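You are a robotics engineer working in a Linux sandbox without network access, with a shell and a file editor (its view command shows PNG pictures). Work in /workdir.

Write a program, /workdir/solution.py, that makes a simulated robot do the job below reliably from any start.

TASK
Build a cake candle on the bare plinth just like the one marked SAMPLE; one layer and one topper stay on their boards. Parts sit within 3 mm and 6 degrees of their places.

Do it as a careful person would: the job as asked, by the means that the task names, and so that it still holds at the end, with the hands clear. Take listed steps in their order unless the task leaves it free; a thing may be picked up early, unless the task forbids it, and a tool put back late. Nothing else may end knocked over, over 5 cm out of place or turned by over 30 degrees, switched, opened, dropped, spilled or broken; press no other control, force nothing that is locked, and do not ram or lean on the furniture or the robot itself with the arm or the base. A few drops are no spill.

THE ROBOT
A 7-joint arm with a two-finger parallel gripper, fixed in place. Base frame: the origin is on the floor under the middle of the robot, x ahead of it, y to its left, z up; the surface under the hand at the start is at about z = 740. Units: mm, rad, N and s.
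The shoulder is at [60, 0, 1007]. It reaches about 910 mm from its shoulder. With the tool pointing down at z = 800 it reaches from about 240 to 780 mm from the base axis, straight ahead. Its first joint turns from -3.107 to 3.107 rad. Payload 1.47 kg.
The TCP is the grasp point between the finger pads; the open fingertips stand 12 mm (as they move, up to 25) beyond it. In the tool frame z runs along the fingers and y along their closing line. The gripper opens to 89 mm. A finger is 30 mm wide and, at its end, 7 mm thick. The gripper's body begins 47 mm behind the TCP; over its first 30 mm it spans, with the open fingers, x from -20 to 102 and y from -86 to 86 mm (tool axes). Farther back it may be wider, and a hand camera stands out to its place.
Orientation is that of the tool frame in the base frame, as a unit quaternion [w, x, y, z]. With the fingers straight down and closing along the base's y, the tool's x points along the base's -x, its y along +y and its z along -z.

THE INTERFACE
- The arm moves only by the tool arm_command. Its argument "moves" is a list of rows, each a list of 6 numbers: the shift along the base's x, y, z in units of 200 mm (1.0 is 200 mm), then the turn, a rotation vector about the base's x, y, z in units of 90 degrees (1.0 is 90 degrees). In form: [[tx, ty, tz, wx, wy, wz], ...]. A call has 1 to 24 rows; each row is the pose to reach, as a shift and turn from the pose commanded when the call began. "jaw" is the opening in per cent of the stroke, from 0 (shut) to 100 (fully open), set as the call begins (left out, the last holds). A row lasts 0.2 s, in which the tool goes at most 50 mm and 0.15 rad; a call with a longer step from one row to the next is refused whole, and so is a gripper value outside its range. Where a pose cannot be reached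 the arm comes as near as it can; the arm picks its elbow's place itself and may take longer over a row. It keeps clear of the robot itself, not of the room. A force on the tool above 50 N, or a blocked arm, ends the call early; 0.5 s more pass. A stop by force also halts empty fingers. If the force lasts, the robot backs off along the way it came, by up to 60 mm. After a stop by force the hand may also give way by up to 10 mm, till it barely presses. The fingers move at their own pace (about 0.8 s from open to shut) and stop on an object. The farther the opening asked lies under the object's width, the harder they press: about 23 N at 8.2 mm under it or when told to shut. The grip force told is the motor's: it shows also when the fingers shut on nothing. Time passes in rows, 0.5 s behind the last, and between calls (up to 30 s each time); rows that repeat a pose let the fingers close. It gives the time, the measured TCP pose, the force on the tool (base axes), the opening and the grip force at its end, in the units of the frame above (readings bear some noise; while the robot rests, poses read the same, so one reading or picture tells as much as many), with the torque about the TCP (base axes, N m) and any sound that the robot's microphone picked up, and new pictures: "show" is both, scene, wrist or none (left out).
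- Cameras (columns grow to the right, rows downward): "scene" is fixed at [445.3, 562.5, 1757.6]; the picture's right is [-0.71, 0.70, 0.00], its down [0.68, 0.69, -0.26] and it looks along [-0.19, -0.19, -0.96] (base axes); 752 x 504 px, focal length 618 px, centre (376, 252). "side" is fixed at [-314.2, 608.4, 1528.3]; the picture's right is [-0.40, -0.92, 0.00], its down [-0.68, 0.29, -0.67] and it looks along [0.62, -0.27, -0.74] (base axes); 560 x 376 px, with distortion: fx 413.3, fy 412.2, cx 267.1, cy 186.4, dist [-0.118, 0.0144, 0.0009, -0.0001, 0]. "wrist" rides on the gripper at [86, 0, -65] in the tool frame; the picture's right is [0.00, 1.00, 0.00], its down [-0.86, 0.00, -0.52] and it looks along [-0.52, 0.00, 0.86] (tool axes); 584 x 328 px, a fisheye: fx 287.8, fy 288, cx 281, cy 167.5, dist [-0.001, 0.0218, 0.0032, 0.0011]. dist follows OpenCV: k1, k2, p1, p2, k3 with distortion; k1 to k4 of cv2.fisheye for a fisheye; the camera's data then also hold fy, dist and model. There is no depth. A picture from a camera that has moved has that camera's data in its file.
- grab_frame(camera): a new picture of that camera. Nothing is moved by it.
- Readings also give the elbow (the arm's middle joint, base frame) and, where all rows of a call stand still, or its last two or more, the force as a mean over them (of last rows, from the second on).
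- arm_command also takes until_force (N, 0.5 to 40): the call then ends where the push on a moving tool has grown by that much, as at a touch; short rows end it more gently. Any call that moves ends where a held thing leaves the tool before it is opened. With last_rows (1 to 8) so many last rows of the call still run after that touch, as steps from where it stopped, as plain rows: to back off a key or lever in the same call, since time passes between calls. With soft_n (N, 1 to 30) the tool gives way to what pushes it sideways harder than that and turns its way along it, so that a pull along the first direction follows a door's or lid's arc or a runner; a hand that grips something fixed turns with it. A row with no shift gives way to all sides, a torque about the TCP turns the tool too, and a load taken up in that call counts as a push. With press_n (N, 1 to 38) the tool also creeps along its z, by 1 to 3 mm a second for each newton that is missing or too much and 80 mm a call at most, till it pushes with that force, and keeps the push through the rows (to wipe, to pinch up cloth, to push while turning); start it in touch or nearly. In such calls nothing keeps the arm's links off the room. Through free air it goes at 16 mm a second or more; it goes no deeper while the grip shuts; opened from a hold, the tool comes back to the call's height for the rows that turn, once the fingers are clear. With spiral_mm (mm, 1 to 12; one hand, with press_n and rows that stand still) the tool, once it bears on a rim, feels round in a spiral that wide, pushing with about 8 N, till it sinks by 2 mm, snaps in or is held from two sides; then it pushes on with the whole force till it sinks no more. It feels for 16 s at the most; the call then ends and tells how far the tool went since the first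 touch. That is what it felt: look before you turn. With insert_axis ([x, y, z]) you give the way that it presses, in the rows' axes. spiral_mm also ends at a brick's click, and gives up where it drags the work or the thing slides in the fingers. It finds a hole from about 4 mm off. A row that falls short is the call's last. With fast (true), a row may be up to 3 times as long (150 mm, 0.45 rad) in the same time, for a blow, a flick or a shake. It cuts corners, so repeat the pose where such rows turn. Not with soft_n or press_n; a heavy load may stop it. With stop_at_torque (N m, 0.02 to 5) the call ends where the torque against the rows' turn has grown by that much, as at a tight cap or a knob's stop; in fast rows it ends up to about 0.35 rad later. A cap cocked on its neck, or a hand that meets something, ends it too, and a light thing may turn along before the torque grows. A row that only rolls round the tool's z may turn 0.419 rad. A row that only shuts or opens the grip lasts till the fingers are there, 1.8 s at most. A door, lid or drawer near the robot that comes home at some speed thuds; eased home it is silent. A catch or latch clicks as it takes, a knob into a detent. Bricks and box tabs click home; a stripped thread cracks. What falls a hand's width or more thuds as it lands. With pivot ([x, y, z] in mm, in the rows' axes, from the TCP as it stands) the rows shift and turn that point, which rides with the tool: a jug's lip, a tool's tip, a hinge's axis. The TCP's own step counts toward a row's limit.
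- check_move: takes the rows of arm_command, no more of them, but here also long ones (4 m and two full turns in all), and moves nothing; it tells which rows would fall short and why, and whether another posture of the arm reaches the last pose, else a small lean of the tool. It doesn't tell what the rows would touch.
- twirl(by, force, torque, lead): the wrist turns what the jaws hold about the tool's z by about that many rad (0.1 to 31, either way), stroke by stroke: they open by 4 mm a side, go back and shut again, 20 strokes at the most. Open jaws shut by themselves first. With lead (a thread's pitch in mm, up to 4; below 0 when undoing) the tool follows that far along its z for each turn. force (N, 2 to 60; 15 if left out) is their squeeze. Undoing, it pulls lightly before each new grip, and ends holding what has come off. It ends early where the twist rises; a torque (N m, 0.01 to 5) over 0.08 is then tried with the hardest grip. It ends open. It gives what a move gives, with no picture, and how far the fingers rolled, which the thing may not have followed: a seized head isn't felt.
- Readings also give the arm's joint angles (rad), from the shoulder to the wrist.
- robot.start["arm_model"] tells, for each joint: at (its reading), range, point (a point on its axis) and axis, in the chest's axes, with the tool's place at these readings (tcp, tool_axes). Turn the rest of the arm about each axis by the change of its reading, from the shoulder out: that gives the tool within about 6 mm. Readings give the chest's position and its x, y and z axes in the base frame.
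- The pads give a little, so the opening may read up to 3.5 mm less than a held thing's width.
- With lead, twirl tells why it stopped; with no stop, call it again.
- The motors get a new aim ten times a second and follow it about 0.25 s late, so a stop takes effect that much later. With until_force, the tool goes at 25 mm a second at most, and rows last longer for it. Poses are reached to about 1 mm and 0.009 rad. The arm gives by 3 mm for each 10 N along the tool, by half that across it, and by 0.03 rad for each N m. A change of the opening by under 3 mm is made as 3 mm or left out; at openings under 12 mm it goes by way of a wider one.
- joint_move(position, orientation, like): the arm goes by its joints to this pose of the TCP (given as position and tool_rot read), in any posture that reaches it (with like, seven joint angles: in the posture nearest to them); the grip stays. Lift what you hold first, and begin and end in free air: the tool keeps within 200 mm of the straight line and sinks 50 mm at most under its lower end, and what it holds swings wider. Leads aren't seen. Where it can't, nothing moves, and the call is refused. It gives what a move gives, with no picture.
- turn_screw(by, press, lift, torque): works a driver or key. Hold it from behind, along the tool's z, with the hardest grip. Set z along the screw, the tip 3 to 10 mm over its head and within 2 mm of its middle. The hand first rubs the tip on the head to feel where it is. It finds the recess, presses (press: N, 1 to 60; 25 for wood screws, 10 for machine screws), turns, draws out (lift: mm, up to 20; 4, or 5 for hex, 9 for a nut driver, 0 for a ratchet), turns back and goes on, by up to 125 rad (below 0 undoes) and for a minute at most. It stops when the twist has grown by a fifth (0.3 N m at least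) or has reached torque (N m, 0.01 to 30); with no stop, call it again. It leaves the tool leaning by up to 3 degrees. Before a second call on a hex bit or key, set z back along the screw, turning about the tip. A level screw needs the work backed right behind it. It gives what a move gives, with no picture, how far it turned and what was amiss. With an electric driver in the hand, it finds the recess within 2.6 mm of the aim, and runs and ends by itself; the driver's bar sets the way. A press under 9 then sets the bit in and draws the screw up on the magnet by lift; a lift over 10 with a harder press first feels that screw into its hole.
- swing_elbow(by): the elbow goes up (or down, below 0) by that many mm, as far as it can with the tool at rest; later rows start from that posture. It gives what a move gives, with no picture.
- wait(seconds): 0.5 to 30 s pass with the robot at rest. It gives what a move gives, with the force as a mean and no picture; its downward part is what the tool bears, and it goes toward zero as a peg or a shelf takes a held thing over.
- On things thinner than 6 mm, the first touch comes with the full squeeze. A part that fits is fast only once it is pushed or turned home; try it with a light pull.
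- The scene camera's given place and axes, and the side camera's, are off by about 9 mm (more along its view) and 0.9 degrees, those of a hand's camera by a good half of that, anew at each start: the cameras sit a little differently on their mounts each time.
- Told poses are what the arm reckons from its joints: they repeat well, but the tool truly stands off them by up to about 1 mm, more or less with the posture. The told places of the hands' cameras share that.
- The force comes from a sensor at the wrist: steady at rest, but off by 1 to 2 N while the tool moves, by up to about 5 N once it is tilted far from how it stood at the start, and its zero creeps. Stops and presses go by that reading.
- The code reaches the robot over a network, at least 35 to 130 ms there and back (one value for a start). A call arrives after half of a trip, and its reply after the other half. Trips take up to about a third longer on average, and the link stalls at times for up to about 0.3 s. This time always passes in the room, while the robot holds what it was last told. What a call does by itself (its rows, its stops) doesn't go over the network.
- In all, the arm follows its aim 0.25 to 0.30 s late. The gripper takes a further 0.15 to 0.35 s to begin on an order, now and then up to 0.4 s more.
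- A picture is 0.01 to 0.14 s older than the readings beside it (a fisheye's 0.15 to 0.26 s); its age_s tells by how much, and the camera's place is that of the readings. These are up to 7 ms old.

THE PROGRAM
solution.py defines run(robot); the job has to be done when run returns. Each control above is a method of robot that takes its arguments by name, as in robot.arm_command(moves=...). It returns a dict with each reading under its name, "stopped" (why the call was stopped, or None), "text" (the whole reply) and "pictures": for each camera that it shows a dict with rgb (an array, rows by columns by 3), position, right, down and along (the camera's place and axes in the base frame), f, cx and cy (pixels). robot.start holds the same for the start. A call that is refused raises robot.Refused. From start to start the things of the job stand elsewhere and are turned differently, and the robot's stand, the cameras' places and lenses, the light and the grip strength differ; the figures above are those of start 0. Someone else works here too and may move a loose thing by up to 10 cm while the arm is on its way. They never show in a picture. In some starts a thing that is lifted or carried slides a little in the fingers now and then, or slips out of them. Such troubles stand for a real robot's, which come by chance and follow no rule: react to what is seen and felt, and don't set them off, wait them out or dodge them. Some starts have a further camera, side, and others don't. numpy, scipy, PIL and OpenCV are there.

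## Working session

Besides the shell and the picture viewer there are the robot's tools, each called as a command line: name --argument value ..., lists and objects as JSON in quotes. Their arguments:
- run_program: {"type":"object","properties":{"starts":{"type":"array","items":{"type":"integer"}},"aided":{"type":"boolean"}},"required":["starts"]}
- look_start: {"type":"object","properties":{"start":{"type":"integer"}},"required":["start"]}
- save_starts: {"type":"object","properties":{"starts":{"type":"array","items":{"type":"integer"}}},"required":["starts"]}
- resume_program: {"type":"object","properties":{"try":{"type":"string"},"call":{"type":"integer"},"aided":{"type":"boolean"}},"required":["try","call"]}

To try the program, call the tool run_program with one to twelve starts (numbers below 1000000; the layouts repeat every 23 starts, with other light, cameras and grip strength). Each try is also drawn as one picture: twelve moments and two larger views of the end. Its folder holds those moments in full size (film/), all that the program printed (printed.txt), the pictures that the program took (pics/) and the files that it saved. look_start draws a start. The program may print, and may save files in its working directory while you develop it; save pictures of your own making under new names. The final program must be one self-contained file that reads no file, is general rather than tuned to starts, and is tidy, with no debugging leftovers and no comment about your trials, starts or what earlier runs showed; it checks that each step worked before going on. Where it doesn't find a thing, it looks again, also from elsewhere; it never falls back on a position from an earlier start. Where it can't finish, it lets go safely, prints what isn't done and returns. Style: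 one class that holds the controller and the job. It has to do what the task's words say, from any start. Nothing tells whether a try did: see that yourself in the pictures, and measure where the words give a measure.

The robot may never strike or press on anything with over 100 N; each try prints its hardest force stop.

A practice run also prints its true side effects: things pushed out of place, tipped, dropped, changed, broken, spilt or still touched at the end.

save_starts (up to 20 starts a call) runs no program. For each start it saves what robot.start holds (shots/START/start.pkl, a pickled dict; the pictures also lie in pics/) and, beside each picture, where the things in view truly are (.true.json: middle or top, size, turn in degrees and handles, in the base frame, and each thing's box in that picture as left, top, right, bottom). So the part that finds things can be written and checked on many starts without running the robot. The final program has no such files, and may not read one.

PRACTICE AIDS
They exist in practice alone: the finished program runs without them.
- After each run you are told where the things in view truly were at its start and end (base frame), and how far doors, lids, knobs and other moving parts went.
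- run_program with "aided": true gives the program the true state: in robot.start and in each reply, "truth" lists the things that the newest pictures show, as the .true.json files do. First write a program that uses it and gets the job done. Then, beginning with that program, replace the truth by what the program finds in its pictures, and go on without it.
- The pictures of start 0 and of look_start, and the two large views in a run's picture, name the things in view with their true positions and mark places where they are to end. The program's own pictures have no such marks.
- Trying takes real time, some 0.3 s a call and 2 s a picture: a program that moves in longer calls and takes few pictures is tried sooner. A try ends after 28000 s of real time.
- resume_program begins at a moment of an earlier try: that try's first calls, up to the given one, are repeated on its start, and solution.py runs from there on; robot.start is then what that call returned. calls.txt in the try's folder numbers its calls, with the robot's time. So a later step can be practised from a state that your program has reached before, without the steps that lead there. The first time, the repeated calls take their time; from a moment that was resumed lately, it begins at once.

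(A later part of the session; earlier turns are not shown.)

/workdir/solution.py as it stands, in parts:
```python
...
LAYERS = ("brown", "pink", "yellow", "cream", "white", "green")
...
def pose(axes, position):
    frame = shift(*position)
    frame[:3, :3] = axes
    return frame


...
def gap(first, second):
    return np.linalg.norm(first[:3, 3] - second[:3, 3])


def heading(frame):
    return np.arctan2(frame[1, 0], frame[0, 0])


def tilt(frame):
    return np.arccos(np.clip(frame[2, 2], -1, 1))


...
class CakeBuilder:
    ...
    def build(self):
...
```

```bash
cd /workdir && sed -n 110,560p solution.py
```

```text
def gap(first, second):
    return np.linalg.norm(first[:3, 3] - second[:3, 3])


def heading(frame):
    return np.arctan2(frame[1, 0], frame[0, 0])


def tilt(frame):
    return np.arccos(np.clip(frame[2, 2], -1, 1))


def turn_between(first, second):
    cosine = (np.vdot(first[:3, :3], second[:3, :3]) - 1) / 2
    return np.arccos(np.clip(cosine, -1, 1))


def camera_pose(picture):
    axes = np.transpose([picture[axis] for axis in ("right", "down", "along")])
    return pose(Rotation.from_matrix(axes).as_matrix(), picture["position"])


def hand_axes(bearing, pitch):
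    """The tool pointing down, with its camera towards `bearing`, then pitched that way."""
    return turn(z=bearing) @ turn(x=np.pi) @ turn(y=pitch)


def direction(angle):
    return np.stack([np.cos(angle), np.sin(angle), np.zeros_like(angle)], -1)


def circle(count):
    return direction(np.arange(count) * 2 * np.pi / count)


def grid(*axes):
    return np.stack(np.meshgrid(*axes, indexing="ij"), -1).astype(float)


def peak(score):
    """The row and column of a map's maximum, to a fraction of a cell; None if on the border."""
    row, column = np.unravel_index(score.argmax(), score.shape)
    if not (0 < row < score.shape[0] - 1 and 0 < column < score.shape[1] - 1):
        return None
    before, middle, after = np.c_[score[row - 1:row + 2, column], score[row, column - 1:column + 2]]
    return (row, column) + (before - after) / (2 * (before + after - 2 * middle) - 1e-12)


def box_points(low, high, step):
    """Points on the faces of a box."""
    counts = (np.subtract(high, low) / step).astype(int) + 2
    points = grid(*map(np.linspace, low, high, counts)).reshape(-1, 3)
    return points[((points == low) | (points == high)).any(1)]


def outline(points):
    return cv2.convexHull(np.float32(points[:, :2]))


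def distance_to(polygon, points):
    """How near points come to an outline, seen from above; below zero inside it."""
    return -max(cv2.pointPolygonTest(polygon, (x, y), True) for x, y, _ in points)


def slab(size, below=0.0):
    """The corners of a box that stands on the origin, sunk by so much."""
    return box_points(size * (-0.5, -0.5, 0), size * (0.5, 0.5, 1), np.inf) - below * UP


def fingertip(opening):
    """How far the fingertips stand beyond the TCP."""
    return np.sqrt(55.0 ** 2 - (opening / 2 - 9.035) ** 2) - 30.04


def backed_off(tool, way):
    """The tool moved upwards, but square to its closing line, so that the pads rub on nothing."""
    up = UP - tool[:3, 1] * tool[2, 1]
    return shift(*way * up / np.linalg.norm(up)) @ tool


def hand_boxes(opening):
    """The hand as boxes (low corner, high corner) in the tool frame, the fingers first."""
    half, tip = opening / 2, fingertip(opening)
    one_side = np.array([[(-15, half, tip - 14), (15, half + 8, tip)],
                         [(-15, half, tip - 36), (15, half + 16, tip - 14)],
                         [(-20, half, -47), (20, half + 30, tip - 36)],
                         [(-10, half, -85), (10, 61 + 0.29 * opening, tip - 50)]])
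    other_side = np.sort(one_side * (1, -1, 1), axis=1)
    body = [[(-20, -58, -77), (20, 58, -47)], [(-40, -58, -190), (40, 58, -77)],
            [(-60, -60, -290), (60, 60, -190)]]
    camera = [[(30, -22, -130), (105, 22, -56)]]
    return np.concatenate([one_side, other_side, body, camera])


@functools.lru_cache(None)
def hand_points(*openings):
    """Points on the fingers and on the rest of the hand, at each of these openings."""
    boxes = np.array([hand_boxes(opening) for opening in openings])
    parts = (boxes[:, FINGERS], 2.5), (np.delete(boxes, FINGERS, axis=1), 8)
    return [np.unique(np.concatenate([box_points(*box, step) for box in part.reshape(-1, 2, 3)]),
                      axis=0) for part, step in parts]


@functools.lru_cache(None)
def shape(kind):
    """Points on a part's surface, in its own frame."""
    if kind in LAYERS:
        points = box_points(LAYER * (-0.5, -0.5, 0), LAYER * (0.5, 0.5, 1), 4)
        return points[np.linalg.norm(np.maximum(np.abs(points[:, :2]) - (58, 15), 0), axis=1) < 11]
    radii, heights = np.transpose(PROFILES[kind])
    levels = np.union1d(heights, np.arange(0, heights[-1], 3))
    rings = [circle(24) * np.interp(level, heights, radii) + level * UP for level in levels]
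    if kind == "heart":
        rings += [circle(24)[:, [0, 2, 1]] * radius + (x, y, 17) for x in (-5.6, 5.6)
                  for y, radius in ((-6, 3.6), (-3.5, 6), (3.5, 6), (6, 3.6))]
    if kind in PEGGED:
        rings += [circle(12) * radius - UP * PEG_LENGTH * share
                  for radius, share in ((3.5, 0.4), (3.5, 0.85), (2.4, 1))]
    return np.concatenate(rings)


def spins(kind):
    """The turns about its own axis that leave a part looking the same."""
    count = 2 if kind in LAYERS or kind == "heart" else 24
    return np.array([turn(z=angle) for angle in np.arange(count) * 2 * np.pi / count])


@functools.lru_cache(None)
def grips(kind, aslant):
    """The ways to hold a part, the safest first: the risk, its width, and the tool in its frame."""
    places, pitches, asides = [0], np.arange(-4, 17) * 0.2, (0, -5, 5, -9, 9, -12, 12)
    if kind in LAYERS:
        places, pitches, asides = np.arange(-45, 46, 15), np.arange(-2, 5) * 0.15, [0]
        edge = shift(0, LAYER[1] / 2 - 5, LAYER[2] / 2) @ turn(x=-np.pi / 2)
        rolls = (0, -0.12, 0.12) if aslant else (0,)
        faces = [(LAYER[1], shift(z=9) @ turn(x=roll)) for roll in rolls]
        faces += [(LAYER[2], edge @ spin) for spin in spins(kind)]
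    elif kind == "heart":
        faces = [(12, shift(z=13)), (23, shift(z=17) @ turn(z=np.pi / 2))]
    else:
        radius, height = max(PROFILES[kind])
        # A swirl is widest so low down that only a higher hold leaves room to pitch the hand.
        rises = (0, 1.2) if kind == "swirl" else (0,)
        faces = [(2 * radius, shift(z=height + rise)) for rise in rises]
    ways = []
    for (rank, (width, face)), along, pitch, aside, depth in itertools.product(
            enumerate(faces), places, pitches, asides, (10, 7.5, 6, 4.5, 3)):
        pad = min(15 - abs(aside), depth)
        risk = 2 * abs(pitch) + abs(along) / 25 + 6 / pad + abs(aside) / 50 + 1.5 * bool(rank)
        grasp = shift(along) @ face @ hand_axes(0, pitch)
        ways.append((risk, width, grasp @ shift(-aside, 0, depth - fingertip(width))))
    return sorted(ways, key=lambda way: way[0])


def key_points(kind):
    """What is looked for in a picture: a layer's wick holes, or the middle of a topper."""
    return grid(WICKS, [0], LAYER[2:]).reshape(2, 3) if kind in LAYERS else np.array([10 * UP])


def likeness(colours, kind):
    """From 0 to 1, how well colours suit a kind of thing, lit or shaded; 0 where unseen."""
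    light, *tint = COLOURS[kind]
    hue = np.linalg.norm(colours[..., 1:] - tint, axis=-1) / (0.03 + 0.2 * np.hypot(*tint))
    shade = np.maximum(np.abs(colours[..., 0] - light + 0.15) - 0.55, 0) / 0.2
    return np.nan_to_num(np.exp(-(hue ** 2 + shade ** 2) / 2))


def ring_mean(image, inner, outer, step, side=(0, 0)):
    """The mean over a ring round each cell of a map, or over the ring's half on one side."""
    span = np.arange(-int(outer / step), int(outer / step) + 1) * step
    cells = grid(span, span)
    radius = np.linalg.norm(cells, axis=-1)
    ring = (inner <= radius) & (radius <= outer) & (cells @ side >= 0)
    return cv2.filter2D(np.float32(image), -1, np.float32(ring / ring.sum()))


class CakeBuilder:
    """The arm's controller and the job."""

    def __init__(self, robot):
        self.robot = robot
        self.state = robot.start
        self.arm = robot.start["arm_model"]
        self.chest = pose(np.transpose(self.state["chest axes"]), self.state["chest position"])
        self.shoulder = apply(self.chest, self.arm["point"][1])
        x, y, z = self.arm["tool_axes"] @ np.subtract(self.arm["point"][5], self.arm["tcp"])
        links = np.linalg.norm(np.diff(self.arm["point"][1::2], axis=0), axis=1)
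        self.wrist, self.arm_length = z * UP, links.sum() + np.hypot(x, y)
        self.lens = robot.start["pictures"]["wrist"]
        self.mount = self.told_mount = np.linalg.inv(self.tool) @ camera_pose(self.lens)
        self.table = TABLE_HEIGHT
        self.table_colour = np.zeros(3, np.float32)
        self.plinth = self.sample = self.granite = self.bare = self.held = None
        self.boards, self.parts, self.steps = [], [], []
        self.homes = {}             # by kind, where the hand first took a part
        self.setbacks = 0

    # ---------------------------------------------------------------- the arm

    @property
    def tool(self):
        w, x, y, z = self.state["tool_rot"]
        return pose(Rotation.from_quat([x, y, z, w]).as_matrix(), self.state["position"])

    def bearing(self, point):
        return np.arctan2(point[1] - self.shoulder[1], point[0] - self.shoulder[0])

    def forward(self, joints):
        """The tool's pose and the Jacobian at these joint angles."""
        frame, points, axes = self.chest, [], []
        changes = joints - self.arm["at"]
        for point, axis, change in zip(self.arm["point"], self.arm["axis"], changes):
            points.append(apply(frame, point))
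            axes.append(frame[:3, :3] @ axis)
            joint = turn(*np.multiply(axis, change))
            joint[:3, 3] = point - joint[:3, :3] @ point
            frame = frame @ joint
        tool = frame @ pose(np.transpose(self.arm["tool_axes"]), self.arm["tcp"])
        return tool, np.c_[np.cross(axes, tool[:3, 3] - points), axes].T

    def solve(self, goal):
        """Joint angles that reach a pose with the elbow up and room to spare, or None."""
        if np.linalg.norm(apply(goal, self.wrist) - self.shoulder) > self.arm_length:
            return None
        # The last joint keeps well off its stops till setbacks call for every way there is.
        spare = np.r_[np.full(6, 0.06), 0.36 if self.setbacks < 2 else -0.1]
        low, high = np.transpose(self.arm["range"]) + (spare, -spare)
        weights = np.repeat([1 / 300, 1], 3)
        for wrist_roll in (0.0, 2.2, -2.2):
            joints = np.array([self.bearing(goal[:3, 3]), 0.4, 0, 1.8, wrist_roll, 1.2, 0])
            joints[6] = heading(np.linalg.inv(self.forward(joints)[0]) @ goal)
            for _ in range(20):
                tool, jacobian = self.forward(joints)
                error = np.concatenate(offset(tool, goal)) * weights
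                if np.linalg.norm(error) < 1e-3:
                    joints = (joints + np.pi) % (2 * np.pi) - np.pi
                    if joints[5] > 0.3 and np.all((low < joints) & (joints < high)):
                        return joints
                    break
                jacobian = np.delete(jacobian, 2, axis=1) * weights[:, None]
                step = np.linalg.solve(jacobian.T @ jacobian + 1e-4 * np.eye(6), jacobian.T @ error)
                joints += np.insert(step, 2, 0) / max(1, np.abs(step).max() / 0.6)
                joints[3] = max(joints[3], STRAIGHTEST_ELBOW)
        return None

    def within_reach(self, goal):
        """The pose, drawn towards the shoulder by as much as the arm needs."""
        inward = -direction(self.bearing(goal[:3, 3]))
        for back in range(0, 200, 5):
            if self.solve(shift(*back * inward) @ goal) is not None:
                return shift(*back * inward) @ goal
        return goal

    def raised(self, tool, hold=None):
        """The pose, lifted so that the hand and its load would pass over the wicks."""
        points, hold = list(hand_points(20, STROKE)), hold or self.held
        if hold:
            points.append(apply(np.linalg.inv(hold.grasp), shape(hold.part.kind)))
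        lowest = (np.concatenate(points) @ tool[2, :3]).min() + tool[2, 3]
        return shift(z=max(self.table + PLINTH[2] + WICK_LENGTH + 10 - lowest, 0)) @ tool

    def update(self, reply):
        """Takes in the readings after a move, and notices when the load has been lost."""
        self.state = reply
        if self.held and reply["gripper_width"] < self.held.reading - 6:
            part, self.held = self.held.part, None
            part.pose, part.dropped = shift(*self.tool[:2, 3], self.table + BOARD[2] / 2), True
            raise Setback(f"the {part.kind} part slipped out of the fingers")

    def command(self, poses, **options):
        offsets = [offset(self.tool, goal) for goal in poses]
        rows = [np.r_[way / 200, rotation / (np.pi / 2)].tolist() for way, rotation in offsets]
        self.update(self.robot.arm_command(moves=rows, **options))

    def move(self, *goals, pace=40.0, settle=1, **options):
        """Goes through the goals on straight lines; tells how far from the last it ends."""
        poses, start = [], self.tool
        for goal in goals:
            way, rotation = offset(start, goal)
            rows = int(max(np.linalg.norm(way) / pace, np.linalg.norm(rotation) / 0.125)) + 1
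            for share in np.linspace(0, 1, rows + 1)[1:]:
                axes = (turn(*rotation * share) @ start)[:3, :3]
                poses.append(pose(axes, start[:3, 3] + way * share))
            start = goal
        poses += [start] * settle
        for first in range(0, len(poses), 24):
            self.command(poses[first:first + 24], **options)
            if self.state["stopped"] or gap(self.tool, poses[first:first + 24][-1]) > 8:
                break
        return gap(self.tool, start)

    def set_opening(self, opening):
        self.command([self.tool] * 3, jaw=float(np.clip(100 * opening / STROKE, 0, 100)))

    def rise(self):
        """Lifts the hand clear of everything; fingers that are still shutting may halt it once."""
        for _ in range(2):
            clear = self.raised(self.tool)
            if gap(clear, self.tool) < 2 or self.move(self.within_reach(clear), settle=0) < 8:
                return
        raise Setback("the hand could not rise")

    def repose(self, goal, joints):
        """Goes by the joints to a pose well above the goal, so as to bring the elbow up again."""
        start, goal = (self.within_reach(shift(z=55) @ end) for end in (self.tool, goal))
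        self.move(start, settle=0)
        x, y, z, w = Rotation.from_matrix(goal[:3, :3]).as_quat()
        with contextlib.suppress(self.robot.Refused):
            self.update(self.robot.joint_move(position=goal[:3, 3].tolist(),
                                              orientation=[w, x, y, z], like=joints.tolist()))

    def travel(self, goal, opening=None):
        """Goes up, across by way of the joints' own path, and down to a pose in free air."""
        over = self.within_reach(self.raised(goal))
        joints = self.solve(over)
        if joints is None:
            raise Setback("a pose is out of reach")
        options = {} if opening is None else {"jaw": min(100 * opening / STROKE, 100.0)}
        self.rise()
        for again in (False, True):
            if again or abs(self.state["joint angles"][2]) > 0.6:
                self.repose(over, joints)
            start = np.array(self.state["joint angles"])
            shares = np.linspace(0, 1, int(np.abs(joints - start).max() / 0.5) + 2)[1:-1]
            way = [self.raised(self.forward(start + (joints - start) * s)[0]) for s in shares]
            short = self.move(*way, over, settle=2, **options)
            if short < 3 and turn_between(self.tool, over) < 0.03:
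                break
        else:
            raise Setback("the arm did not get where it was going")
        if gap(over, goal) > 1 and self.move(goal, settle=2) > 3:
            raise Setback("the arm was held up on its way down")

    # ---------------------------------------------------------------- the wrist camera

    def photograph(self):
        """A view whose pixels hold the logarithms of brightness, red/green and blue/green."""
        picture = self.robot.grab_frame(camera="wrist")["pictures"]["wrist"]
        light = np.log(cv2.GaussianBlur(np.float32(picture["rgb"]), (0, 0), 0.5) + 4)
        red, green, blue = light.transpose(2, 0, 1)
        image = np.dstack([light.mean(2), red - green, blue - green])
        # The camera's axes are told more finely than the tool's.
        tool = pose(camera_pose(picture)[:3, :3] @ self.told_mount[:3, :3].T, self.tool[:3, 3])
        return Record(tool=tool, opening=self.state["gripper_width"], image=image)

    def project(self, view, points):
        local = apply(np.linalg.inv(view.tool @ self.mount), points)
        radius = np.hypot(local[..., 0], local[..., 1]) + 1e-9
        angle = np.arctan2(radius, local[..., 2])
        bent = angle * np.polyval([*self.lens["dist"][::-1], 1], angle ** 2) / radius
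        focal, centre = (self.lens["f"], self.lens["fy"]), (self.lens["cx"], self.lens["cy"])
        return local[..., :2] * bent[..., None] * focal + centre

    def pixel_colours(self, view, pixels):
        """The colours of these pixels, relative to the table's; NaN where unseen."""
        rows = np.float32(pixels).reshape(len(pixels), -1, 2)
        seen = cv2.remap(view.image, rows, None, cv2.INTER_LINEAR, borderValue=(np.nan,) * 3)
        return seen.reshape(*pixels.shape[:-1], 3) - self.table_colour

    def colours(self, view, points):
        return self.pixel_colours(view, self.project(view, points))

    def eye(self, view):
        return apply(view.tool, self.mount[:3, 3])

    def rays(self, view, pixels):
        """The camera's place and the unit directions of these pixels."""
        focal, centre = (self.lens["f"], self.lens["fy"]), (self.lens["cx"], self.lens["cy"])
        plane = (pixels - centre) / focal
        angle = bent = np.linalg.norm(plane, axis=-1, keepdims=True) + 1e-9
        for _ in range(6):
            angle = bent / np.polyval([*self.lens["dist"][::-1], 1], angle ** 2)
        local = np.concatenate([plane * np.sin(angle) / bent, np.cos(angle)], -1)
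        camera = view.tool @ self.mount
        return camera[:3, 3], local @ camera[:3, :3].T

    def ground_points(self, view, pixels, height):
        eye, rays = self.rays(view, pixels)
        return eye + rays * (height - eye[2]) / rays[..., 2:]

    def without(self, view, *things, fingers=True):
        """A copy of a view in which the fingers and these convex clouds of points are unseen."""
        image, clouds = view.image.copy(), list(things)
        if fingers:
            for low, high in hand_boxes(view.opening)[FINGERS]:
                clouds.append(apply(view.tool, box_points(low - 8, high + 8, 12)))
        for cloud in clouds:
            outline = cv2.convexHull(np.int32(self.project(view, cloud).round()))
            cv2.fillConvexPoly(image, outline, (np.nan,) * 3)
        return Record(tool=view.tool, opening=view.opening, image=image)

    def look(self, eye, target, bearing=None):
        """Photographs the target's points from `eye`, or from as near to it as the arm can."""
        bearing = self.bearing(eye) if bearing is None else bearing
        inward, size = -direction(self.bearing(eye)), np.array(self.lens["rgb"].shape[1::-1])
        swings = sorted(np.arange(-5, 6) * 0.5, key=abs)
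        for back, swing, less in itertools.product(range(0, 250, 50), swings, (0.0, 0.2, 0.4)):
            way = np.mean(target, 0) - eye - back * inward
            pitch = CAMERA_DOWN + np.arctan2(way @ direction(bearing + swing), -way[2])
            goal = hand_axes(bearing + swing, np.clip(pitch, -0.15, 0.6) - less)
            goal = self.raised(shift(*eye + back * inward - apply(goal, self.mount[:3, 3])) @ goal)
            pixels = self.project(Record(tool=goal), target)
            if np.all((20 < pixels) & (pixels < size - (20, 60))) and self.solve(goal) is not None:
                self.travel(goal, STROKE if self.held is None else None)
                return self.photograph()
        raise Setback("a viewpoint is out of reach")

    # ---------------------------------------------------------------- plinths and boards

    def mosaic(self, views, height):
        """A map of the views at one height: its points and their colours, rows along x."""
        eyes = np.array([self.eye(view) for view in views])
        low, high = eyes.min(0) - 300, eyes.max(0) + 300
        points = grid(np.arange(low[0], high[0], MAP_STEP), np.arange(low[1], high[1], MAP_STEP),
                      [height])[:, :, 0]
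        colours = np.full(points.shape, np.nan, np.float32)
        nearest = np.full(points.shape[:2], np.inf)
        for view, eye in zip(views, eyes):
            seen = self.colours(self.without(view), points)
            distance = np.linalg.norm(points - eye, axis=-1)
            better = (distance < nearest) & np.isfinite(seen[..., 0])
            colours[better], nearest[better] = seen[better], distance[better]
        return points, colours

    @staticmethod
    def find_slab(points, evidence, size, border):
        """The rectangle with the most evidence along its inside edge and the least outside."""
        reach = np.arange(-1, 1.001, MAP_STEP / 200) * 200
        cells, best = grid(reach, reach, [0])[:, :, 0], (-np.inf, None)
        for yaw in np.radians(np.arange(0, 180, 4)):
            out = (np.abs(apply(turn(z=-yaw), cells)) - size / 2)[..., :2].max(-1)
            inside, around = (-border < out) & (out < 0), (0 < out) & (out < 14)
            kernel = np.float32(inside / inside.sum() - around / around.sum())
            score = cv2.filter2D(np.float32(evidence), -1, kernel, borderType=cv2.BORDER_CONSTANT)
            if score.max() > best[0]:
                best = score.max(), shift(*points.reshape(-1, 3)[score.argmax()]) @ turn(z=yaw)
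        return best

    def find_plinth(self, views):
        """The rough pose of the bare plinth's top: a whole rectangle of grey speckle."""
        points, colours = self.mosaic(views, self.table + PLINTH[2])
        light = np.nan_to_num(colours[..., 0])
        speckle = np.sqrt(np.abs(cv2.cornerMinEigenVal(light, 3)))
        grey = (np.linalg.norm(colours[..., 1:], axis=-1) < 0.15) & (light > -1.0)
        evidence = np.clip(speckle / 0.04 - 0.6, 0, 1) * grey
        return self.find_slab(points, evidence, PLINTH, 40)

    def texture(self, view, frame, size, step, grain):
        """The view's fine pattern of brightness on the xy plane of a frame; zero where unseen."""
```

```bash
cd /workdir && sed -n 975,1523p solution.py | head -c 29500
```

```text
        cake = apply(self.sample, slab(LAYER * (1, 1, LAYER_COUNT + 2)))
        near = -np.sign(self.sample[:3, 1] @ direction(self.bearing(self.sample[:3, 3])))
        for aside in near * np.array([150, 110, 190, -150]):
            view = self.look(apply(self.sample, (0, aside, 230)), cake)
            seen = self.find_sample([view])
            layers = seen and self.read_stripes(view, seen[0])
            if layers:
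                break
        else:
            raise Setback("the sample could not be read")
        top, toppers = seen
        way = 1 if top[:3, 0] @ self.plinth[:3, 0] > 0 else -1
        places = [(kind, 0, level) for level, kind in enumerate(layers)]
        places += [(kind, way * along, LAYER_COUNT) for kind, along in zip(toppers, PEG_HOLES)]
        places += [("swirl", along, LAYER_COUNT) for along in WICKS]
        for kind, along, level in places:
            seats = list(shift(along, 0, level * LAYER[2]) @ spins(kind))
            self.steps.append(Record(kind=kind, seats=seats, done=False))
        print("The sample, from the bottom up:", ", ".join(layers + toppers))

    def take_stock(self, wanted=None):
        """Finds where everything stands; looks again from elsewhere while something is missing."""
        views = []
        for wide in (False, True):
            views += self.survey(wide)
            if self.granite is None:
                self.table_colour = np.nanmedian(
                    [view.image[20:170:4, 100:-100:4] for view in views[3:]], (0, 1, 2))
            if not (self.study_plinth(views) if self.granite is None else self.track_plinth(views)):
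                missing = "the plinth"
                continue
            others = [self.without(view, *self.cake_clouds()) for view in views]
            chart = self.mosaic(views, self.table + BOARD[2] / 2)
            boards, sample = self.find_boards(*chart), self.find_sample(others)
            if len(boards) < 2 or sample is None:
                missing = "the sample" if sample is None else "a board"
                continue
            self.boards, self.bare = boards, self.find_bare_table(*chart)
            self.sample = sample[0] @ shift(z=-LAYER_COUNT * LAYER[2])
            self.list_parts([self.without(view, np.concatenate(self.sample_clouds()))
                             for view in others])
            if wide or wanted is None or any(part.kind == wanted for part in self.parts):
                return
        raise Setback(f"{missing} was not found")

    def list_parts(self, views):
        """Renews the list of loose parts; those that the views don't show stay as last known."""
        known, self.parts = self.parts, []
        for kind in LAYERS + PEGGED + ("swirl",):
            count = len(WICKS) if kind == "swirl" else 1
            count -= sum(step.done and step.kind == kind for step in self.steps)
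            found = self.find_parts(kind, views)
            found += [part for part in known if part.kind == kind
                      and all(gap(part.pose, other.pose) > 22 for other in found)]
            self.parts += found[:count]

    def close_views(self, part):
        """Pairs of views from above a part's supposed place, each pair from other sides."""
        kind, keys = part.kind, apply(part.pose, key_points(part.kind))
        middle = keys.mean(0)
        for angle in self.bearing(middle) + self.setbacks + np.array([np.pi / 2, 0]):
            views = [self.look(middle + side * direction(angle) + 215 * UP, keys)
                     for side in (-70, 70)]
            if gap(part.pose, self.plinth) < 100 and not self.track_plinth(views):
                raise Setback("the plinth is no longer where it was")
            twins = [apply(self.plinth @ step.seats[0], shape(kind) * 1.2)
                     for step in self.steps if step.done and step.kind == kind]
            yield [self.without(view, np.concatenate(self.sample_clouds()), *twins)
                   for view in views]

    def inspect(self, part):
        """Measures a part at or near its supposed place; tells whether it is there."""
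        keys, fits = apply(part.pose, key_points(part.kind)), []
        for found in (self.measure(part, views, keys + rise * UP)
                      for views in self.close_views(part) for rise in (0, 35, 65, -35)):
            fits += found
            if any(quality > 0.7 or part.kind not in LAYERS for _, quality in fits):
                break
        if not fits:
            self.forget(part)
            return False
        part.pose = max(fits, key=lambda fit: fit[1] - gap(fit[0], part.pose) / 300)[0]
        part.dropped = False
        self.settle(part)
        return True

    def measure(self, part, views, keys):
        """The good fits of a part in two views, near to where its key points are supposed."""
        kind, middle, fits = part.kind, keys.mean(0), []
        count = 2 if kind in LAYERS else 4
        seen = [self.sightings(kind, view, middle[2])[:count] for view in views]
        pairs = [(keys, keys), *itertools.product(*seen)]
        # Where just one view shows a layer's holes, their spacing tells how far away they are.
        for eye, sightings in zip(map(self.eye, views), seen):
            for holes in sightings if kind in LAYERS and not all(seen) else ():
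                scale = np.ptp(WICKS) / np.linalg.norm(holes[1] - holes[0])
                pairs.append([eye + (holes - eye) * scale] * 2)
        for pair in pairs:
            centres = np.mean(pair, 1)
            if (np.linalg.norm(self.triangulate(views, centres) - middle) < 140
                    and np.linalg.norm(np.diff(centres, axis=0)) < 70):
                measure = self.measure_layer if kind in LAYERS else self.measure_topper
                fits.append(measure(part, views, pair))
        return [(frame, quality) for frame, quality in fits if quality > 0.55]

    def forget(self, part):
        self.parts = [other for other in self.parts if other is not part]

    def settle(self, part):
        """Corrects a part's measured height to that of the surface that it evidently rests on."""
        points = apply(part.pose, shape(part.kind))
        ground = self.relief(0, [part], wicks=False)(points).max()
        levels = [points[:, 2].min()] + [part.pose[2, 3]] * bool(tilt(part.pose) < 0.01)
        error = min(np.subtract(levels, ground), key=abs)
        if abs(error) < 4.5:
            part.pose = shift(z=-error) @ part.pose

    def still_there(self, part):
        """Checks from close by that a part has not been moved since it was measured."""
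        view = self.without(self.photograph())
        level = np.c_[part.pose[:2, :3], np.zeros((2, 3))]
        frame, quality = self.fit(part.kind, [view], part.pose, level)
        return quality > 0.35 and gap(frame, part.pose) < 4

    # ---------------------------------------------------------------- planning

    def headroom(self, ignored):
        """A function that tells how far a tool pose must rise to clear all but these parts."""
        reliefs = self.relief(1.5, ignored), self.relief(5, ignored)

        def lift(tool, openings, allowed=0.0):
            needed = 0.0
            for points, relief, spare in zip(hand_points(*openings), reliefs, (1.4, 4)):
                points = apply(tool, points)
                needed = max(needed, (relief(points) - points[:, 2]).max() + spare)
                if needed > allowed:
                    return None
            return needed
        return lift

    def holds(self, part, lift, rough=False, risk=np.inf):
        """The ways to take a part up, the safest first; rough ones heed only where a topper is."""
        kind, frame = part.kind, part.pose
        if rough:
            cloud = apply(frame, shape(kind))
            foot = *np.mean(outline(cloud), (0, 1)), cloud[:, 2].min()
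            kind, frame = "lump", pose(self.plinth[:3, :3], foot)
        frames, outward = frame @ spins(kind), hand_axes(self.bearing(frame[:3, 3]), 0)
        ways = [way[1:] for way in grips(kind, tilt(frame) > 0.1) if way[0] < risk]
        for play, (width, grasp) in itertools.product((PICK_PLAY, RELEASE_PLAY), ways):
            openings = (width, width + play) + (NARROWEST_TOPPER,) * rough
            tools = [tool for tool in frames @ grasp if tool[2, 2] < -0.7 and abs(tool[2, 1]) < 0.6]
            tools.sort(key=lambda tool: turn_between(tool, outward) + 9 * abs(tool[2, 1])
                       + 9 * np.linalg.norm(tool[:3, 1] @ part.pose[:3, 1:3]))
            for tool in tools:
                above = backed_off(tool, APPROACH)
                if (lift(tool, openings) is not None
                        and all(self.solve(way) is not None for way in (above, tool))):
                    yield Record(part=part, width=width, play=play, rough=rough, taken=tool,
                                 above=above, grasp=np.linalg.inv(part.pose) @ tool)
                    break

    def placing(self, hold, sites, start, lift):
        """The tool pose that leaves the part at one of the sites, and how far it then sinks."""
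        kind, on_cake = hold.part.kind, gap(sites[0], self.plinth) < 85
        if kind in LAYERS:
            slide = 24 if on_cake else 3
        else:
            slide = 3 if on_cake and kind in PEGGED else 15
        goals = [goal for goal in sites @ hold.grasp if goal[2, 2] < 0.1 and abs(goal[2, 1]) < 0.6]
        # Closing across the cake, the fingers keep farthest from the wicks and the other toppers.
        row = 9 * self.plinth[:3, 0] * (on_cake and tilt(hold.part.pose) < 0.1)
        goals.sort(key=lambda goal: turn_between(goal, start) + gap(goal, start) / 200
                   + abs(goal[:3, 1] @ row))
        for goal in goals:
            rise = lift(goal, (hold.width, hold.width + RELEASE_PLAY), slide)
            if rise is not None:
                goal = shift(z=rise) @ goal
                if all(self.solve(way) is not None for way in (goal, self.raised(goal, hold))):
                    return goal, rise
        return None

    def plan(self, part, sites, rough):
        """A hold by which the part can be both taken and left at one of the sites; or None."""
        lift = self.headroom([part])
        holds = self.holds(part, lift, rough) if sites else ()
        return next((hold for hold in holds if self.placing(hold, sites, hold.taken, lift)), None)

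    def free_sites(self, part, attitudes, reserved):
        """Poses in which the part, in such an attitude and any heading, would rest in the open."""
        ground, around, *wider = (self.relief(margin, [part], reserved=reserved)
                                  for margin in (0, 22, 60, 110, 160))
        on_board = grid(range(-60, 61, 20), range(-120, 121, 20), [0]).reshape(-1, 3)
        spots = np.concatenate([np.unique((self.bare.data / 20).round() * 20, axis=0),
                                *(apply(board, on_board)[:, :2] for board in self.boards)])
        radii = np.linalg.norm(spots - self.shoulder[:2], axis=1)
        spots = spots[(380 < radii) & (radii < 660) & (around(spots) < ground(spots) + 1)
                      & (ground(spots) < self.table + BOARD[2] + 1)]
        costs = np.linalg.norm(spots - part.pose[:2, 3], axis=1)
        costs += 2 * np.abs(np.linalg.norm(spots - self.shoulder[:2], axis=1) - 540)
        costs += 200 * sum(relief(spots) > ground(spots) + 1 for relief in wider)
        points, sites = shape(part.kind), []
        for spot in spots[costs.argsort()]:
            level, outward = ground(spot), direction(self.bearing(spot))
            for attitude, angle in itertools.product(attitudes, np.radians(range(0, 360, 30))):
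                height = level - apply(attitude, points)[:, 2].min()
                site = shift(*spot, height) @ turn(z=angle) @ attitude
                cloud = apply(site, points[::7] * 1.2)
                facing = part.kind in LAYERS or abs(site[2, 2]) > 0.7 or (
                    site[:3, 2] @ outward > -0.2 and wider[0](apply(site, 100 * UP)) < level + 15)
                known = level > self.table + 1 or self.bare.query(cloud[:, :2])[0].max() < 10
                if facing and known and around(cloud).max() - 1 < level < ground(cloud).min() + 1:
                    sites.append(site)
            if len(sites) > 50 * len(attitudes):
                break
        return sites

    @staticmethod
    def resting(flat, relief):
        """The pose in which a layer would come to rest if it were let down at this level one."""
        spots = grid(np.linspace(-62, 62, 22), np.linspace(-21, 21, 11), [1]).reshape(-1, 3)
        along, across, height = optimize.linprog(
            UP, -spots, -relief(apply(flat, spots)), bounds=(None, None)).x
        return shift(z=height) @ flat @ turn(x=np.arctan(across), y=-np.arctan(along))

    def ways_out(self, part, movable, support, risk):
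        """Free shifts, the shortest first, that leave a layer so well supported and grippable."""
        relief, lift = self.relief(1, [part, *movable]), self.headroom([part, *movable])
        points, table = apply(part.pose, shape(part.kind)[::3]), outline(self.bare.data)
        passable = np.maximum(self.relief(2, [part, *movable])(points), points[:, 2].min() + 3)
        flat = shift(*points.mean(0)[:2]) @ turn(z=heading(part.pose))

        def suits(way):
            ground = relief(apply(shift(*way) @ flat, shape(part.kind)))
            if np.mean(ground > ground.max() - 1) < support:
                return False
            moved = Record(kind=part.kind, pose=self.resting(shift(*way) @ flat, relief))
            return (distance_to(table, [moved.pose[:3, 3]]) < 0 and tilt(moved.pose) < 0.35
                    and next(self.holds(moved, lift, risk=risk), None))

        guides = [heading(guide) for guide in (flat, self.plinth, self.sample, *self.boards)]
        outs = direction(np.add.outer(guides, np.arange(4) * np.pi / 2).ravel())
        for length, out in itertools.product(range(15, 180, 10), outs):
            swept = points + np.arange(length, 0, -5)[:, None, None] * out
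            if (np.all(relief(swept) <= passable)
                    and all(suits(out * (length - short)) for short in (0, 8))):
                yield out * length

    def shoves(self, part, way):
        """Strokes by which the fingertips could shove a layer: from behind, or pressed on it."""
        cloud, ahead = apply(part.pose, shape(part.kind)), way / np.linalg.norm(way)
        middle, lift = cloud.mean(0), self.headroom([part])
        spreads = 20 if abs(ahead @ part.pose[:3, 0]) > 0.7 else 60, 0
        for back, pitch, quarter in itertools.product((0, 15, 5, -5), np.arange(8) * 0.1, range(4)):
            bearing, spread = np.arctan2(*ahead[1::-1]) + quarter * np.pi / 2, spreads[quarter % 2]
            corner = shift(*middle - back * direction(bearing)) @ hand_axes(bearing, pitch)
            reach = shift(15, 0, -fingertip(spread))
            if back:
                under = np.abs((cloud - corner[:3, 3]) @ direction(bearing) - 15) < 15
                starts = [(shift(z=cloud[under, 2].max() - middle[2]) @ corner, 0)]
            else:
                hand = apply(corner @ reach, np.concatenate(hand_points(spread)))
                front = (hand[hand[:, 2] < cloud[:, 2].max() + 2] @ ahead).max()
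                corner = shift(*ahead * ((cloud @ ahead).min() - front - 3)) @ corner
                # Far out the hand has to lean, and may have to straighten up as it comes in.
                starts = [(shift(z=rise) @ corner, ease) for rise in (-2, 1) for ease in (0, 0.2)]
            for start, ease in starts:
                path = [shift(*way * share) @ start @ turn(y=-ease * share) @ reach
                        for share in np.linspace(0, 1, 8)]
                ends = shift(z=APPROACH) @ path[0], path[0], path[-1]
                if (all(lift(tool, (spread,)) is not None for tool in path)
                        and all(self.solve(tool) is not None for tool in ends)):
                    yield Record(start=path[0], end=path[-1], spread=spread, pressed=bool(back))

    # ---------------------------------------------------------------- handling

    def pick(self, part, sites, rough=False):
        """Takes a part up so that it can be left at one of the sites; False if there is no way."""
        hold = self.plan(part, sites, rough)
        if hold is None:
            return False
        self.travel(hold.above, hold.width + hold.play)
        if not self.still_there(part):
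            raise Setback(f"the {part.kind} part has been moved")
        if self.move(hold.taken, pace=8, until_force=TOUCH) > 3:
            raise Setback(f"something is in the way at the {part.kind} part")
        self.set_opening(0)
        if abs(self.state["gripper_width"] - hold.width) > (22 if rough else 4):
            self.set_opening(hold.width + hold.play)
            raise Setback(f"the {part.kind} part was not gripped properly")
        self.held, hold.reading = hold, self.state["gripper_width"]
        self.homes.setdefault(part.kind, part.pose)
        if self.move(hold.above, pace=20, settle=0) > 5:
            raise Setback(f"the {part.kind} part did not come free")
        return True

    def lower(self, goal, slide=0.0, force=TOUCH):
        """Lowers the held part till it touches; tells how far above the goal that was."""
        self.move(goal if slide else shift(z=-2) @ goal, pace=8, until_force=force)
        return self.tool[2, 3] - goal[2, 3]

    def release(self):
        hold, self.held = self.held, None
        self.set_opening(hold.width + RELEASE_PLAY)
        if abs(self.tool[2, 1]) > 0.1:
            self.move(backed_off(self.tool, 30), pace=15, settle=0)
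        self.rise()

    def thread(self, goal, slide):
        """Lowers a layer over the wicks; while it lands on their tips, tries places round about."""
        for aside in (np.zeros(3), *circle(6) * 2.5):
            aim = shift(*aside) @ goal
            self.travel(self.raised(aim))
            if any(self.lower(aim, slide, force) < 12 for force in (TOUCH, 2 * TOUCH)):
                return True
        return False

    def plug(self, goal, slide):
        """Lowers a topper into its hole or over its wick, feeling round for it if need be."""
        push, search, limit = (2, 3.5, 5.5) if self.held.part.kind in PEGGED else (12, 7, 12)
        self.travel(self.raised(goal))
        short = self.lower(goal, slide)
        if short > push:
            short = self.lower(goal, slide, 2 * TOUCH)
        if short > search:
            self.command([self.tool] * 2, press_n=10, spiral_mm=5, insert_axis=[0, 0, -1])
            short = self.lower(pose(goal[:3, :3], [*self.tool[:2, 3], goal[2, 3]]), slide)
        return short < limit and np.linalg.norm((self.tool - goal)[:2, 3]) < 6.5

    def put_on_cake(self, seats):
        """Threads or plugs the held part into one of these seats, given in the plinth's frame."""
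        def placing():
            sites = [self.plinth @ seat for seat in seats]
            found = self.placing(hold, sites, self.tool, self.headroom([hold.part]))
            if found is None:
                raise Setback(f"the {kind} part cannot be brought to its place")
            return found

        hold, kind = self.held, self.held.part.kind
        self.watch_plinth(placing()[0])
        goal, slide = placing()
        if not (self.thread if kind in LAYERS else self.plug)(goal, slide):
            raise Setback(f"the {kind} part did not go down to its seat")
        hold.part.pose = shift(z=-slide) @ goal @ np.linalg.inv(hold.grasp)
        self.release()

    def watch_plinth(self, goal):
        """Checks the plinth's place from beside the goal, where the held part doesn't hide it."""
        over = self.raised(goal)
        upright = hand_axes(heading(over @ turn(y=-np.pi / 4)), 0) if over[2, 2] > -0.85 else over
        sides = [pose(upright[:3, :3], over[:3, 3] + side * upright[:3, 1]) for side in (-115, 115)]
        sample = outline(self.sample_clouds()[0])

        def cost(side):
            return gap(side, self.tool) + 150 * (distance_to(sample, [side[:3, 3]]) < 50)

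        for side in sorted(sides, key=cost):
            beside = self.within_reach(self.raised(side))
            if gap(beside, over) > 70 and self.solve(beside) is not None:
                self.travel(beside)
                if self.track_plinth([self.photograph()]):
                    return
        raise Setback("the plinth is no longer where it was")

    def set_aside(self, part, reserved=()):
        """Moves a part into the open, upright or as near to that as can be; False if it can't."""
        choices = [([np.eye(4)], False)]
        if part.kind in LAYERS:
            choices.append(([turn(x=lean) for lean in (-0.97, 0.97)], False))
        else:
            if tilt(part.pose) > 2:
                choices += [(turn(x=lean) @ spins(part.kind), False) for lean in (np.pi / 2, 2.1)]
            choices.append(([pose(part.pose[:3, :3], (0, 0, 0))], True))
        here = apply(part.pose, shape(part.kind))
        for attitudes, rough in choices:
            sites = self.free_sites(part, attitudes, [*reserved, *[here] * rough])
            if self.pick(part, sites, rough):
                break
        else:
            return False
        goal, slide = self.placing(self.held, sites, self.held.taken, self.headroom([part]))
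        self.travel(shift(z=20) @ goal)
        if self.lower(goal, slide) > 8:
            raise Setback(f"something is in the way of the {part.kind} part")
        part.pose = shift(z=-slide) @ goal @ np.linalg.inv(self.held.grasp)
        self.release()
        return True

    def needed(self, but):
        kinds = [step.kind for step in self.steps if not step.done]
        return [part for part in self.parts if part is not but and part.kind in kinds]

    def clear(self, cloud, part, depth=0):
        """Sets aside another needed part that lies in or beside this cloud, if there is one."""
        for other in self.needed(part) if depth < 3 else ():
            if distance_to(outline(cloud), apply(other.pose, shape(other.kind))) < 18:
                if self.inspect(other) and not self.set_aside(other, [cloud]):
                    self.make_room(other, depth + 1)
                return True
        return False

    def make_room(self, part, depth=0):
        """Drags a layer that can't be gripped into the open, or moves what hems a part in."""
        cloud = apply(part.pose, shape(part.kind))
        for demands in ((0.85, 1.5), (0, 1.5), (0, 3.6)) if part.kind in LAYERS else ():
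            for way in self.ways_out(part, [], *demands):
                for shove in self.shoves(part, way):
                    return self.drag(part, shove)
            way = next(self.ways_out(part, self.needed(part), *demands), None)
            if way is not None and self.clear(np.r_[cloud, cloud + way], part, depth):
                return None
        if not self.clear(cloud, part, depth):
            raise Setback(f"the {part.kind} part cannot be gripped")

    def drag(self, part, shove):
        """Draws a layer along with the fingertips."""
        way, _ = offset(shove.start, shove.end)
        ahead = way / np.linalg.norm(way)
        self.travel(shift(z=APPROACH) @ shove.start, shove.spread)
        if not self.still_there(part):
            raise Setback(f"the {part.kind} part has been moved")
        if self.move(shove.start, pace=8, until_force=3) > 5:
            raise Setback(f"something is in the way at the {part.kind} part")
        if shove.pressed:
            strokes = int(np.linalg.norm(way) / 30) + 1
            for stroke in [np.zeros(3)] + [way / strokes] * strokes:
                self.move(shift(*stroke) @ self.tool, pace=1.5, settle=3, press_n=TOUCH,
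                          insert_axis=[0, 0, -1])
        else:
            self.move(shift(*3 * ahead * (1, 1, 0)) @ shove.end, pace=8, until_force=TOUCH)
        part.pose = shift(*(self.tool - shove.start)[:2, 3]) @ part.pose
        self.move(shift(*15 * UP - 3 * ahead) @ self.tool, settle=0)

    def let_go(self):
        """Sets what the hand holds down, where it was taken if possible, and lifts the hand."""
        with contextlib.suppress(Setback):
            if self.held:
                self.travel(self.held.above)
        if self.held:
            way = (self.held.taken - self.held.above)[:3, 3]
            self.lower(shift(*way * (self.tool - self.held.taken)[2, 3] / -way[2]) @ self.tool)
            self.held.part.pose = self.tool @ np.linalg.inv(self.held.grasp)
            self.release()
        self.rise()

    # ---------------------------------------------------------------- the job

    def is_seated(self, part, step):
        seat = self.plinth @ step.seats[0]
        x, y, z = apply(np.linalg.inv(seat), part.pose[:3, 3])
        turned = min(turn_between(seat @ spin, part.pose) for spin in spins(part.kind))
        turned = turned if len(step.seats) == 2 else tilt(part.pose)
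        return np.hypot(x, y) < PLACE_ERROR and abs(z) < PLACE_ERROR and turned < TURN_ERROR

    def advance(self, part, step):
        """Brings a part to its seat, or else into a state from which that will be easier."""
        choices = [step.seats]
        fallen = tilt(part.pose) > 0.6
        if fallen and part.kind in PEGGED:
            taken = [other.seats[0][0, 3] for other in self.steps[LAYER_COUNT:] if other.done]
            holes = [along for along in PEG_HOLES if along not in taken]
            choices.append([shift(along, 0, LAYER_COUNT * LAYER[2]) @ spin
                            for along in holes for spin in spins("swirl")])
        for seats in choices:
            if self.pick(part, [self.plinth @ seat for seat in seats]):
                return self.put_on_cake(seats)
        if not self.set_aside(part):
            self.make_room(part)

    def fetch(self, kind):
        """The nearest loose part of a kind, freshly measured."""
        for part in self.parts:
            if part.dropped and part.kind != kind:
                self.inspect(part)
        for place in ("as last seen", "anywhere", "on the cake"):
            if place == "anywhere":
                self.take_stock(kind)
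            elif place == "on the cake":
                self.parts.append(Record(kind=kind, pose=shift(z=20) @ self.plinth, dropped=True))
            parts = [part for part in self.parts if part.kind == kind]
            for part in sorted(parts, key=lambda part: gap(part.pose, self.tool)):
                if self.inspect(part):
                    return part
        raise Setback(f"the {kind} part was not found")

    def work_on(self, step):
        """One round of looking and handling; tells whether the step's part is seen in its seat."""
        part = self.fetch(step.kind)
        if self.is_seated(part, step):
            self.forget(part)
            step.done = True
        elif not self.clear(apply(self.plinth, slab(LAYER)), part):
            self.advance(part, step)
        return step.done

    def prepare(self):
        self.take_stock()
        self.study_sample()
        return True

    def persist(self, task, tries):
        """Repeats a task till it reports success; tells how many rounds that took, 0 if in vain.

        After every second setback, the whole scene is looked over afresh.
        """
        self.setbacks, stale = 0, False
        for rounds in range(1, tries + 1):
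            try:
                self.let_go()
                if stale and self.steps:
                    self.take_stock()
                stale = False
                if task():
                    return rounds
            except (Setback, self.robot.Refused, np.linalg.LinAlgError) as setback:
                print(f"Setback: {setback}.")
                self.setbacks += 1
                stale = self.setbacks % 2 == 0
        return 0

    def assemble(self):
        """Does the steps in order; then goes over the toppers that later trouble may have upset."""
        doubted = []
        for index, step in enumerate(self.steps):
            rounds = self.persist(functools.partial(self.work_on, step), TRIES)
            if not rounds:
                return
            if rounds > 2:
                doubted = self.steps[LAYER_COUNT:index]
        for step in doubted:
            step.done, seat = False, self.plinth @ step.seats[0]
            self.parts.append(Record(kind=step.kind, pose=seat, dropped=False))
            self.persist(functools.partial(self.work_on, step), TRIES)

    def build(self):
        if self.persist(self.prepare, 3):
            self.assemble()
        self.persist(lambda: True, 3)
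        left = [step.kind for step in self.steps if not step.done]
        if not self.steps:
            print("Not done: the sample was not read, so nothing was built.")
        elif left:
            print(f"Not done: these parts are not in place: {', '.join(left)}.")
        else:
            print("The cake candle is finished.")


def run(robot):
    CakeBuilder(robot).build()
```

```bash
cd /workdir && sed -n 975,1523p solution.py | tail -c +29501; sed -n 751,812p solution.py; sed -n 861,882p solution.py
```

```text
    def extents(self, kind, views, middle):
        """How far a topper's silhouette reaches in all directions of each view."""
        masks = [self.silhouette(kind, view, middle) for view in views]
        return [(mask @ OUTWARD.T).max(0) if len(mask) else np.nan for mask in masks]

    def triangulate(self, views, points):
        """Where the lines from the views' cameras through their points meet."""
        eyes = np.array([self.eye(view) for view in views])
        rays = points - eyes
        across = np.eye(3) - np.einsum("ni,nj->nij", rays, rays / (rays ** 2).sum(1)[:, None])
        return np.linalg.solve(across.sum(0), np.einsum("nij,nj->i", across, eyes))

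    def measure_layer(self, part, views, sightings):
        """A layer's pose, flat or aslant, from its holes in each view; and the fit's quality."""
        kind, way = part.kind, np.diff(sightings[0], axis=0)
        pairs = [pair[::1 if np.vdot(np.diff(pair, axis=0), way) > 0 else -1] for pair in sightings]
        holes = np.array([self.triangulate(views, hole) for hole in np.swapaxes(pairs, 0, 1)])
        x, y, z = holes[1] - holes[0]
        top = shift(*holes.mean(0)) @ turn(z=np.arctan2(y, x))
        flat = self.fit(kind, views, top @ shift(z=-LAYER[2]), MOTIONS[[0, 1, 2, 5]])
        top = top @ turn(y=-np.arctan2(z, np.hypot(x, y)))
        aslant = max((self.fit(kind, views, top @ turn(x=roll) @ shift(z=-LAYER[2]), MOTIONS)
                      for roll in np.arange(-4, 5) * 0.25), key=lambda fit: fit[1])
        # A layer that would rest on even ground needs far better evidence to count as aslant.
        ground = self.relief(0, [part], wicks=False)(apply(flat[0], shape(kind) * 0.85))
        credit = 0.15 if np.abs(ground - flat[0][2, 3]).max() < 4.5 else 0.04
        return aslant if aslant[1] > flat[1] + credit and tilt(aslant[0]) > 0.06 else flat

    def measure_topper(self, part, views, sightings):
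        """A topper's pose, upright or fallen, from its middle in each view; and the quality."""
        kind, middle = part.kind, self.triangulate(views, np.concatenate(sightings))
        extents = self.extents(kind, views, middle)
        base = min((self.plinth, *self.boards), key=lambda base: gap(base, shift(*middle)))
        yaws = heading(base) + np.arange(2, 10) * np.pi / 4     # the first one across its row

        def best(rest, yaws, turns):
            rest = turn(x=np.radians(rest)) @ shift(*-key_points(kind)[0])
            motions = np.r_[MOTIONS[:3], [[0, 0, 0, *rest[2, :3]]] * turns or np.zeros((0, 6))]
            return max((self.fit(kind, views, shift(*middle) @ turn(z=yaw) @ rest, motions, extents)
                        for yaw in yaws), key=lambda fit: fit[1])

        upright = best(0, yaws[:4], True) if kind == "heart" else best(0, yaws[:1], False)
        fallen = max((best(rest, yaws, True) for rest in RESTING_TILTS[kind]), key=lambda f: f[1])
        leaning = self.fit(kind, views, fallen[0], MOTIONS, extents)
        credit = 0.2 if tilt(part.pose) < 0.1 and gap(part.pose, upright[0]) < 3 else 0.06
        rival = max(fallen[1], leaning[1] - 0.15)
        if upright[1] + credit > rival and self.can_stand(part, upright[0]):
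            return upright
        return leaning if leaning[1] > fallen[1] + 0.15 else fallen

    def can_stand(self, part, frame):
        """Whether a topper may be upright there: on the ground, or with its peg in a hole."""
        ground = self.table
        if part.kind in PEGGED and part.kind in self.homes:
            holes = [self.plinth @ shift(along, 0, LAYER_COUNT * LAYER[2]) for along in PEG_HOLES]
            if any(gap(frame, hole) < 8 for hole in (self.homes[part.kind], *holes)):
                return True
            ground = self.relief(0, [part], wicks=False)(frame[:3, 3])
        return apply(frame, shape(part.kind))[:, 2].min() > ground - 5

    # ---------------------------------------------------------------- the scene

    def find_parts(self, kind, views):
        """The loose parts of one kind on and around the boards, with their rough poses."""
        clouds = [apply(board, slab(BOARD)) for board in self.boards] + self.cake_clouds()
        area = outline(np.concatenate(clouds))
        height = self.table + BOARD[2] + key_points(kind)[0, 2]
        seen = [(np.linalg.norm(points.mean(0) - self.eye(view)), points) for view in views
                for points in self.sightings(kind, view, height)[:1 if kind in LAYERS else 4]
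                if distance_to(area, points) < 130]
        groups = []
        for _, points in sorted(seen, key=lambda sighting: sighting[0]):
            near = [group for group in groups if np.linalg.norm((group[0] - points).mean(0)) < 22]
            if near:
                near[0].append(points)
            else:
                groups.append([points])
        parts = []
        for points, *_ in sorted(groups, key=len, reverse=True):
            x, y, _ = points[-1] - points[0]
            frame = shift(*points.mean(0) - key_points(kind).mean(0)) @ turn(z=np.arctan2(y, x))
            parts.append(Record(kind=kind, pose=frame, dropped=False))
        return parts
```

```bash
cd /workdir && cat build.py; cat sub.py; wc -l rec.py dev.py; cat dev.py | head -60; cat rec.py | head -40
```

```text
import sys,glob,re
parts=sorted(glob.glob('src/s[0-9].py'))
core=''.join(open(p).read() for p in parts)
open('core.py','w').write(core)
if sys.argv[1:]:
    out=core+''.join(open(f).read() for f in sys.argv[1:])
else:
    out=core.replace("    def note(self, *words):\n        pass\n\n","")
    out=''.join(l for l in out.splitlines(True) if not re.match(r'\s*self\.(note\(|dbg2? |miss )',l))
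    out=re.sub(r'\n+def run\(robot\)','\n\n\ndef run(robot)',out)
open('solution.py','w').write(out)
def sub(f,a,b):
    f='src/'+f+'.py'; s=open(f).read(); assert s.count(a)==1,(f,a,s.count(a)); open(f,'w').write(s.replace(a,b))
  16 rec.py
  23 dev.py
  39 total


import traceback as _tb, time as _time
class Dev(CakeBuilder):
    def note(self, *words):
        self.robot.notes.append('%4d %s' % (len(self.robot.log)-1, ' '.join(str(np.round(w,2).tolist()) if isinstance(w,np.ndarray) else str(w) for w in words).replace('np.float64','').replace('np.float32','')))
        self.robot.log[-1].setdefault('after',[]).append(self.robot.notes[-1])
    def photograph(self):
        v=super().photograph()
        self.memo('mem')
        return v
    def memo(self,key):
        self.robot.log[-1][key]=_pk.dumps({k:getattr(self,k) for k in('mount','table','table_colour','plinth','sample','boards','parts','steps','held','homes')})
        self.robot.log[0]['bare']=self.bare
    def inspect(self,part):
        ok=super().inspect(part); self.memo('mem2'); return ok
def run(robot):
    r=Rec(robot); r.notes=[]; b=Dev(r); t=_time.process_time()
    try: b.build()
    except Exception: print(_tb.format_exc()[-700:])
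    finally:
        r.log[0]['granite']=b.granite; r.save(); open('notes.txt','w').write('\n'.join(r.notes)+'\n')
        print('t',b.state['time'],'cpu',round(_time.process_time()-t),'calls',len(r.log))


import pickle as _pk
class Rec:
    """dev: records every call"""
    def __init__(s, robot):
        s.r=robot; s.start=robot.start; s.Refused=robot.Refused; s.tag=''; s.log=[dict(call='start',args={},tag='',reply=robot.start)]
    def __getattr__(s, name):
        f=getattr(s.r,name)
        def g(**k):
            try: r=f(**k)
            except s.Refused as e:
                s.log.append(dict(call=name,args=k,tag=s.tag,refused=str(e),reply={})); raise
            s.log.append(dict(call=name,args=k,tag=s.tag,reply=r)); return r
        return g
    def save(s): _pk.dump(s.log,open('log.pkl','wb'))
```

```bash
cd /workdir && cat > spin_dev.py <<'E'


class Dev(CakeBuilder):
    def put_on_cake(self, seats):
        hold = self.held
        kind = hold.part.kind
        if kind not in LAYERS:
            rel = lambda a, b: round(np.degrees(np.arctan2(*(b[:3, :3].T @ a)[1::-1])))
            near = min((self.plinth, *self.boards), key=lambda b: gap(b, hold.part.pose))
            print(kind, 'part hd', round(np.degrees(heading(hold.part.pose))), 'base', round(np.degrees(heading(near))),
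                  'tilt %.2f' % tilt(hold.part.pose), 'grip y', rel(hold.taken[:3, 1], hold.part.pose),
                  'pitch %.2f' % np.arccos(-hold.taken[2, 2]), 'play', hold.play)
        super().put_on_cake(seats)
        if kind not in LAYERS:
            print('   placed: part', rel(hold.part.pose[:3, 0], self.plinth), 'y', rel((hold.part.pose @ hold.grasp)[:3, 1], self.plinth))
def run(robot):
    Dev(robot).build()
E
python3 build.py spin_dev.py && tail -3 solution.py
```

```text
            print('   placed: part', rel(hold.part.pose[:3, 0], self.plinth), 'y', rel((hold.part.pose @ hold.grasp)[:3, 1], self.plinth))
def run(robot):
    Dev(robot).build()
```

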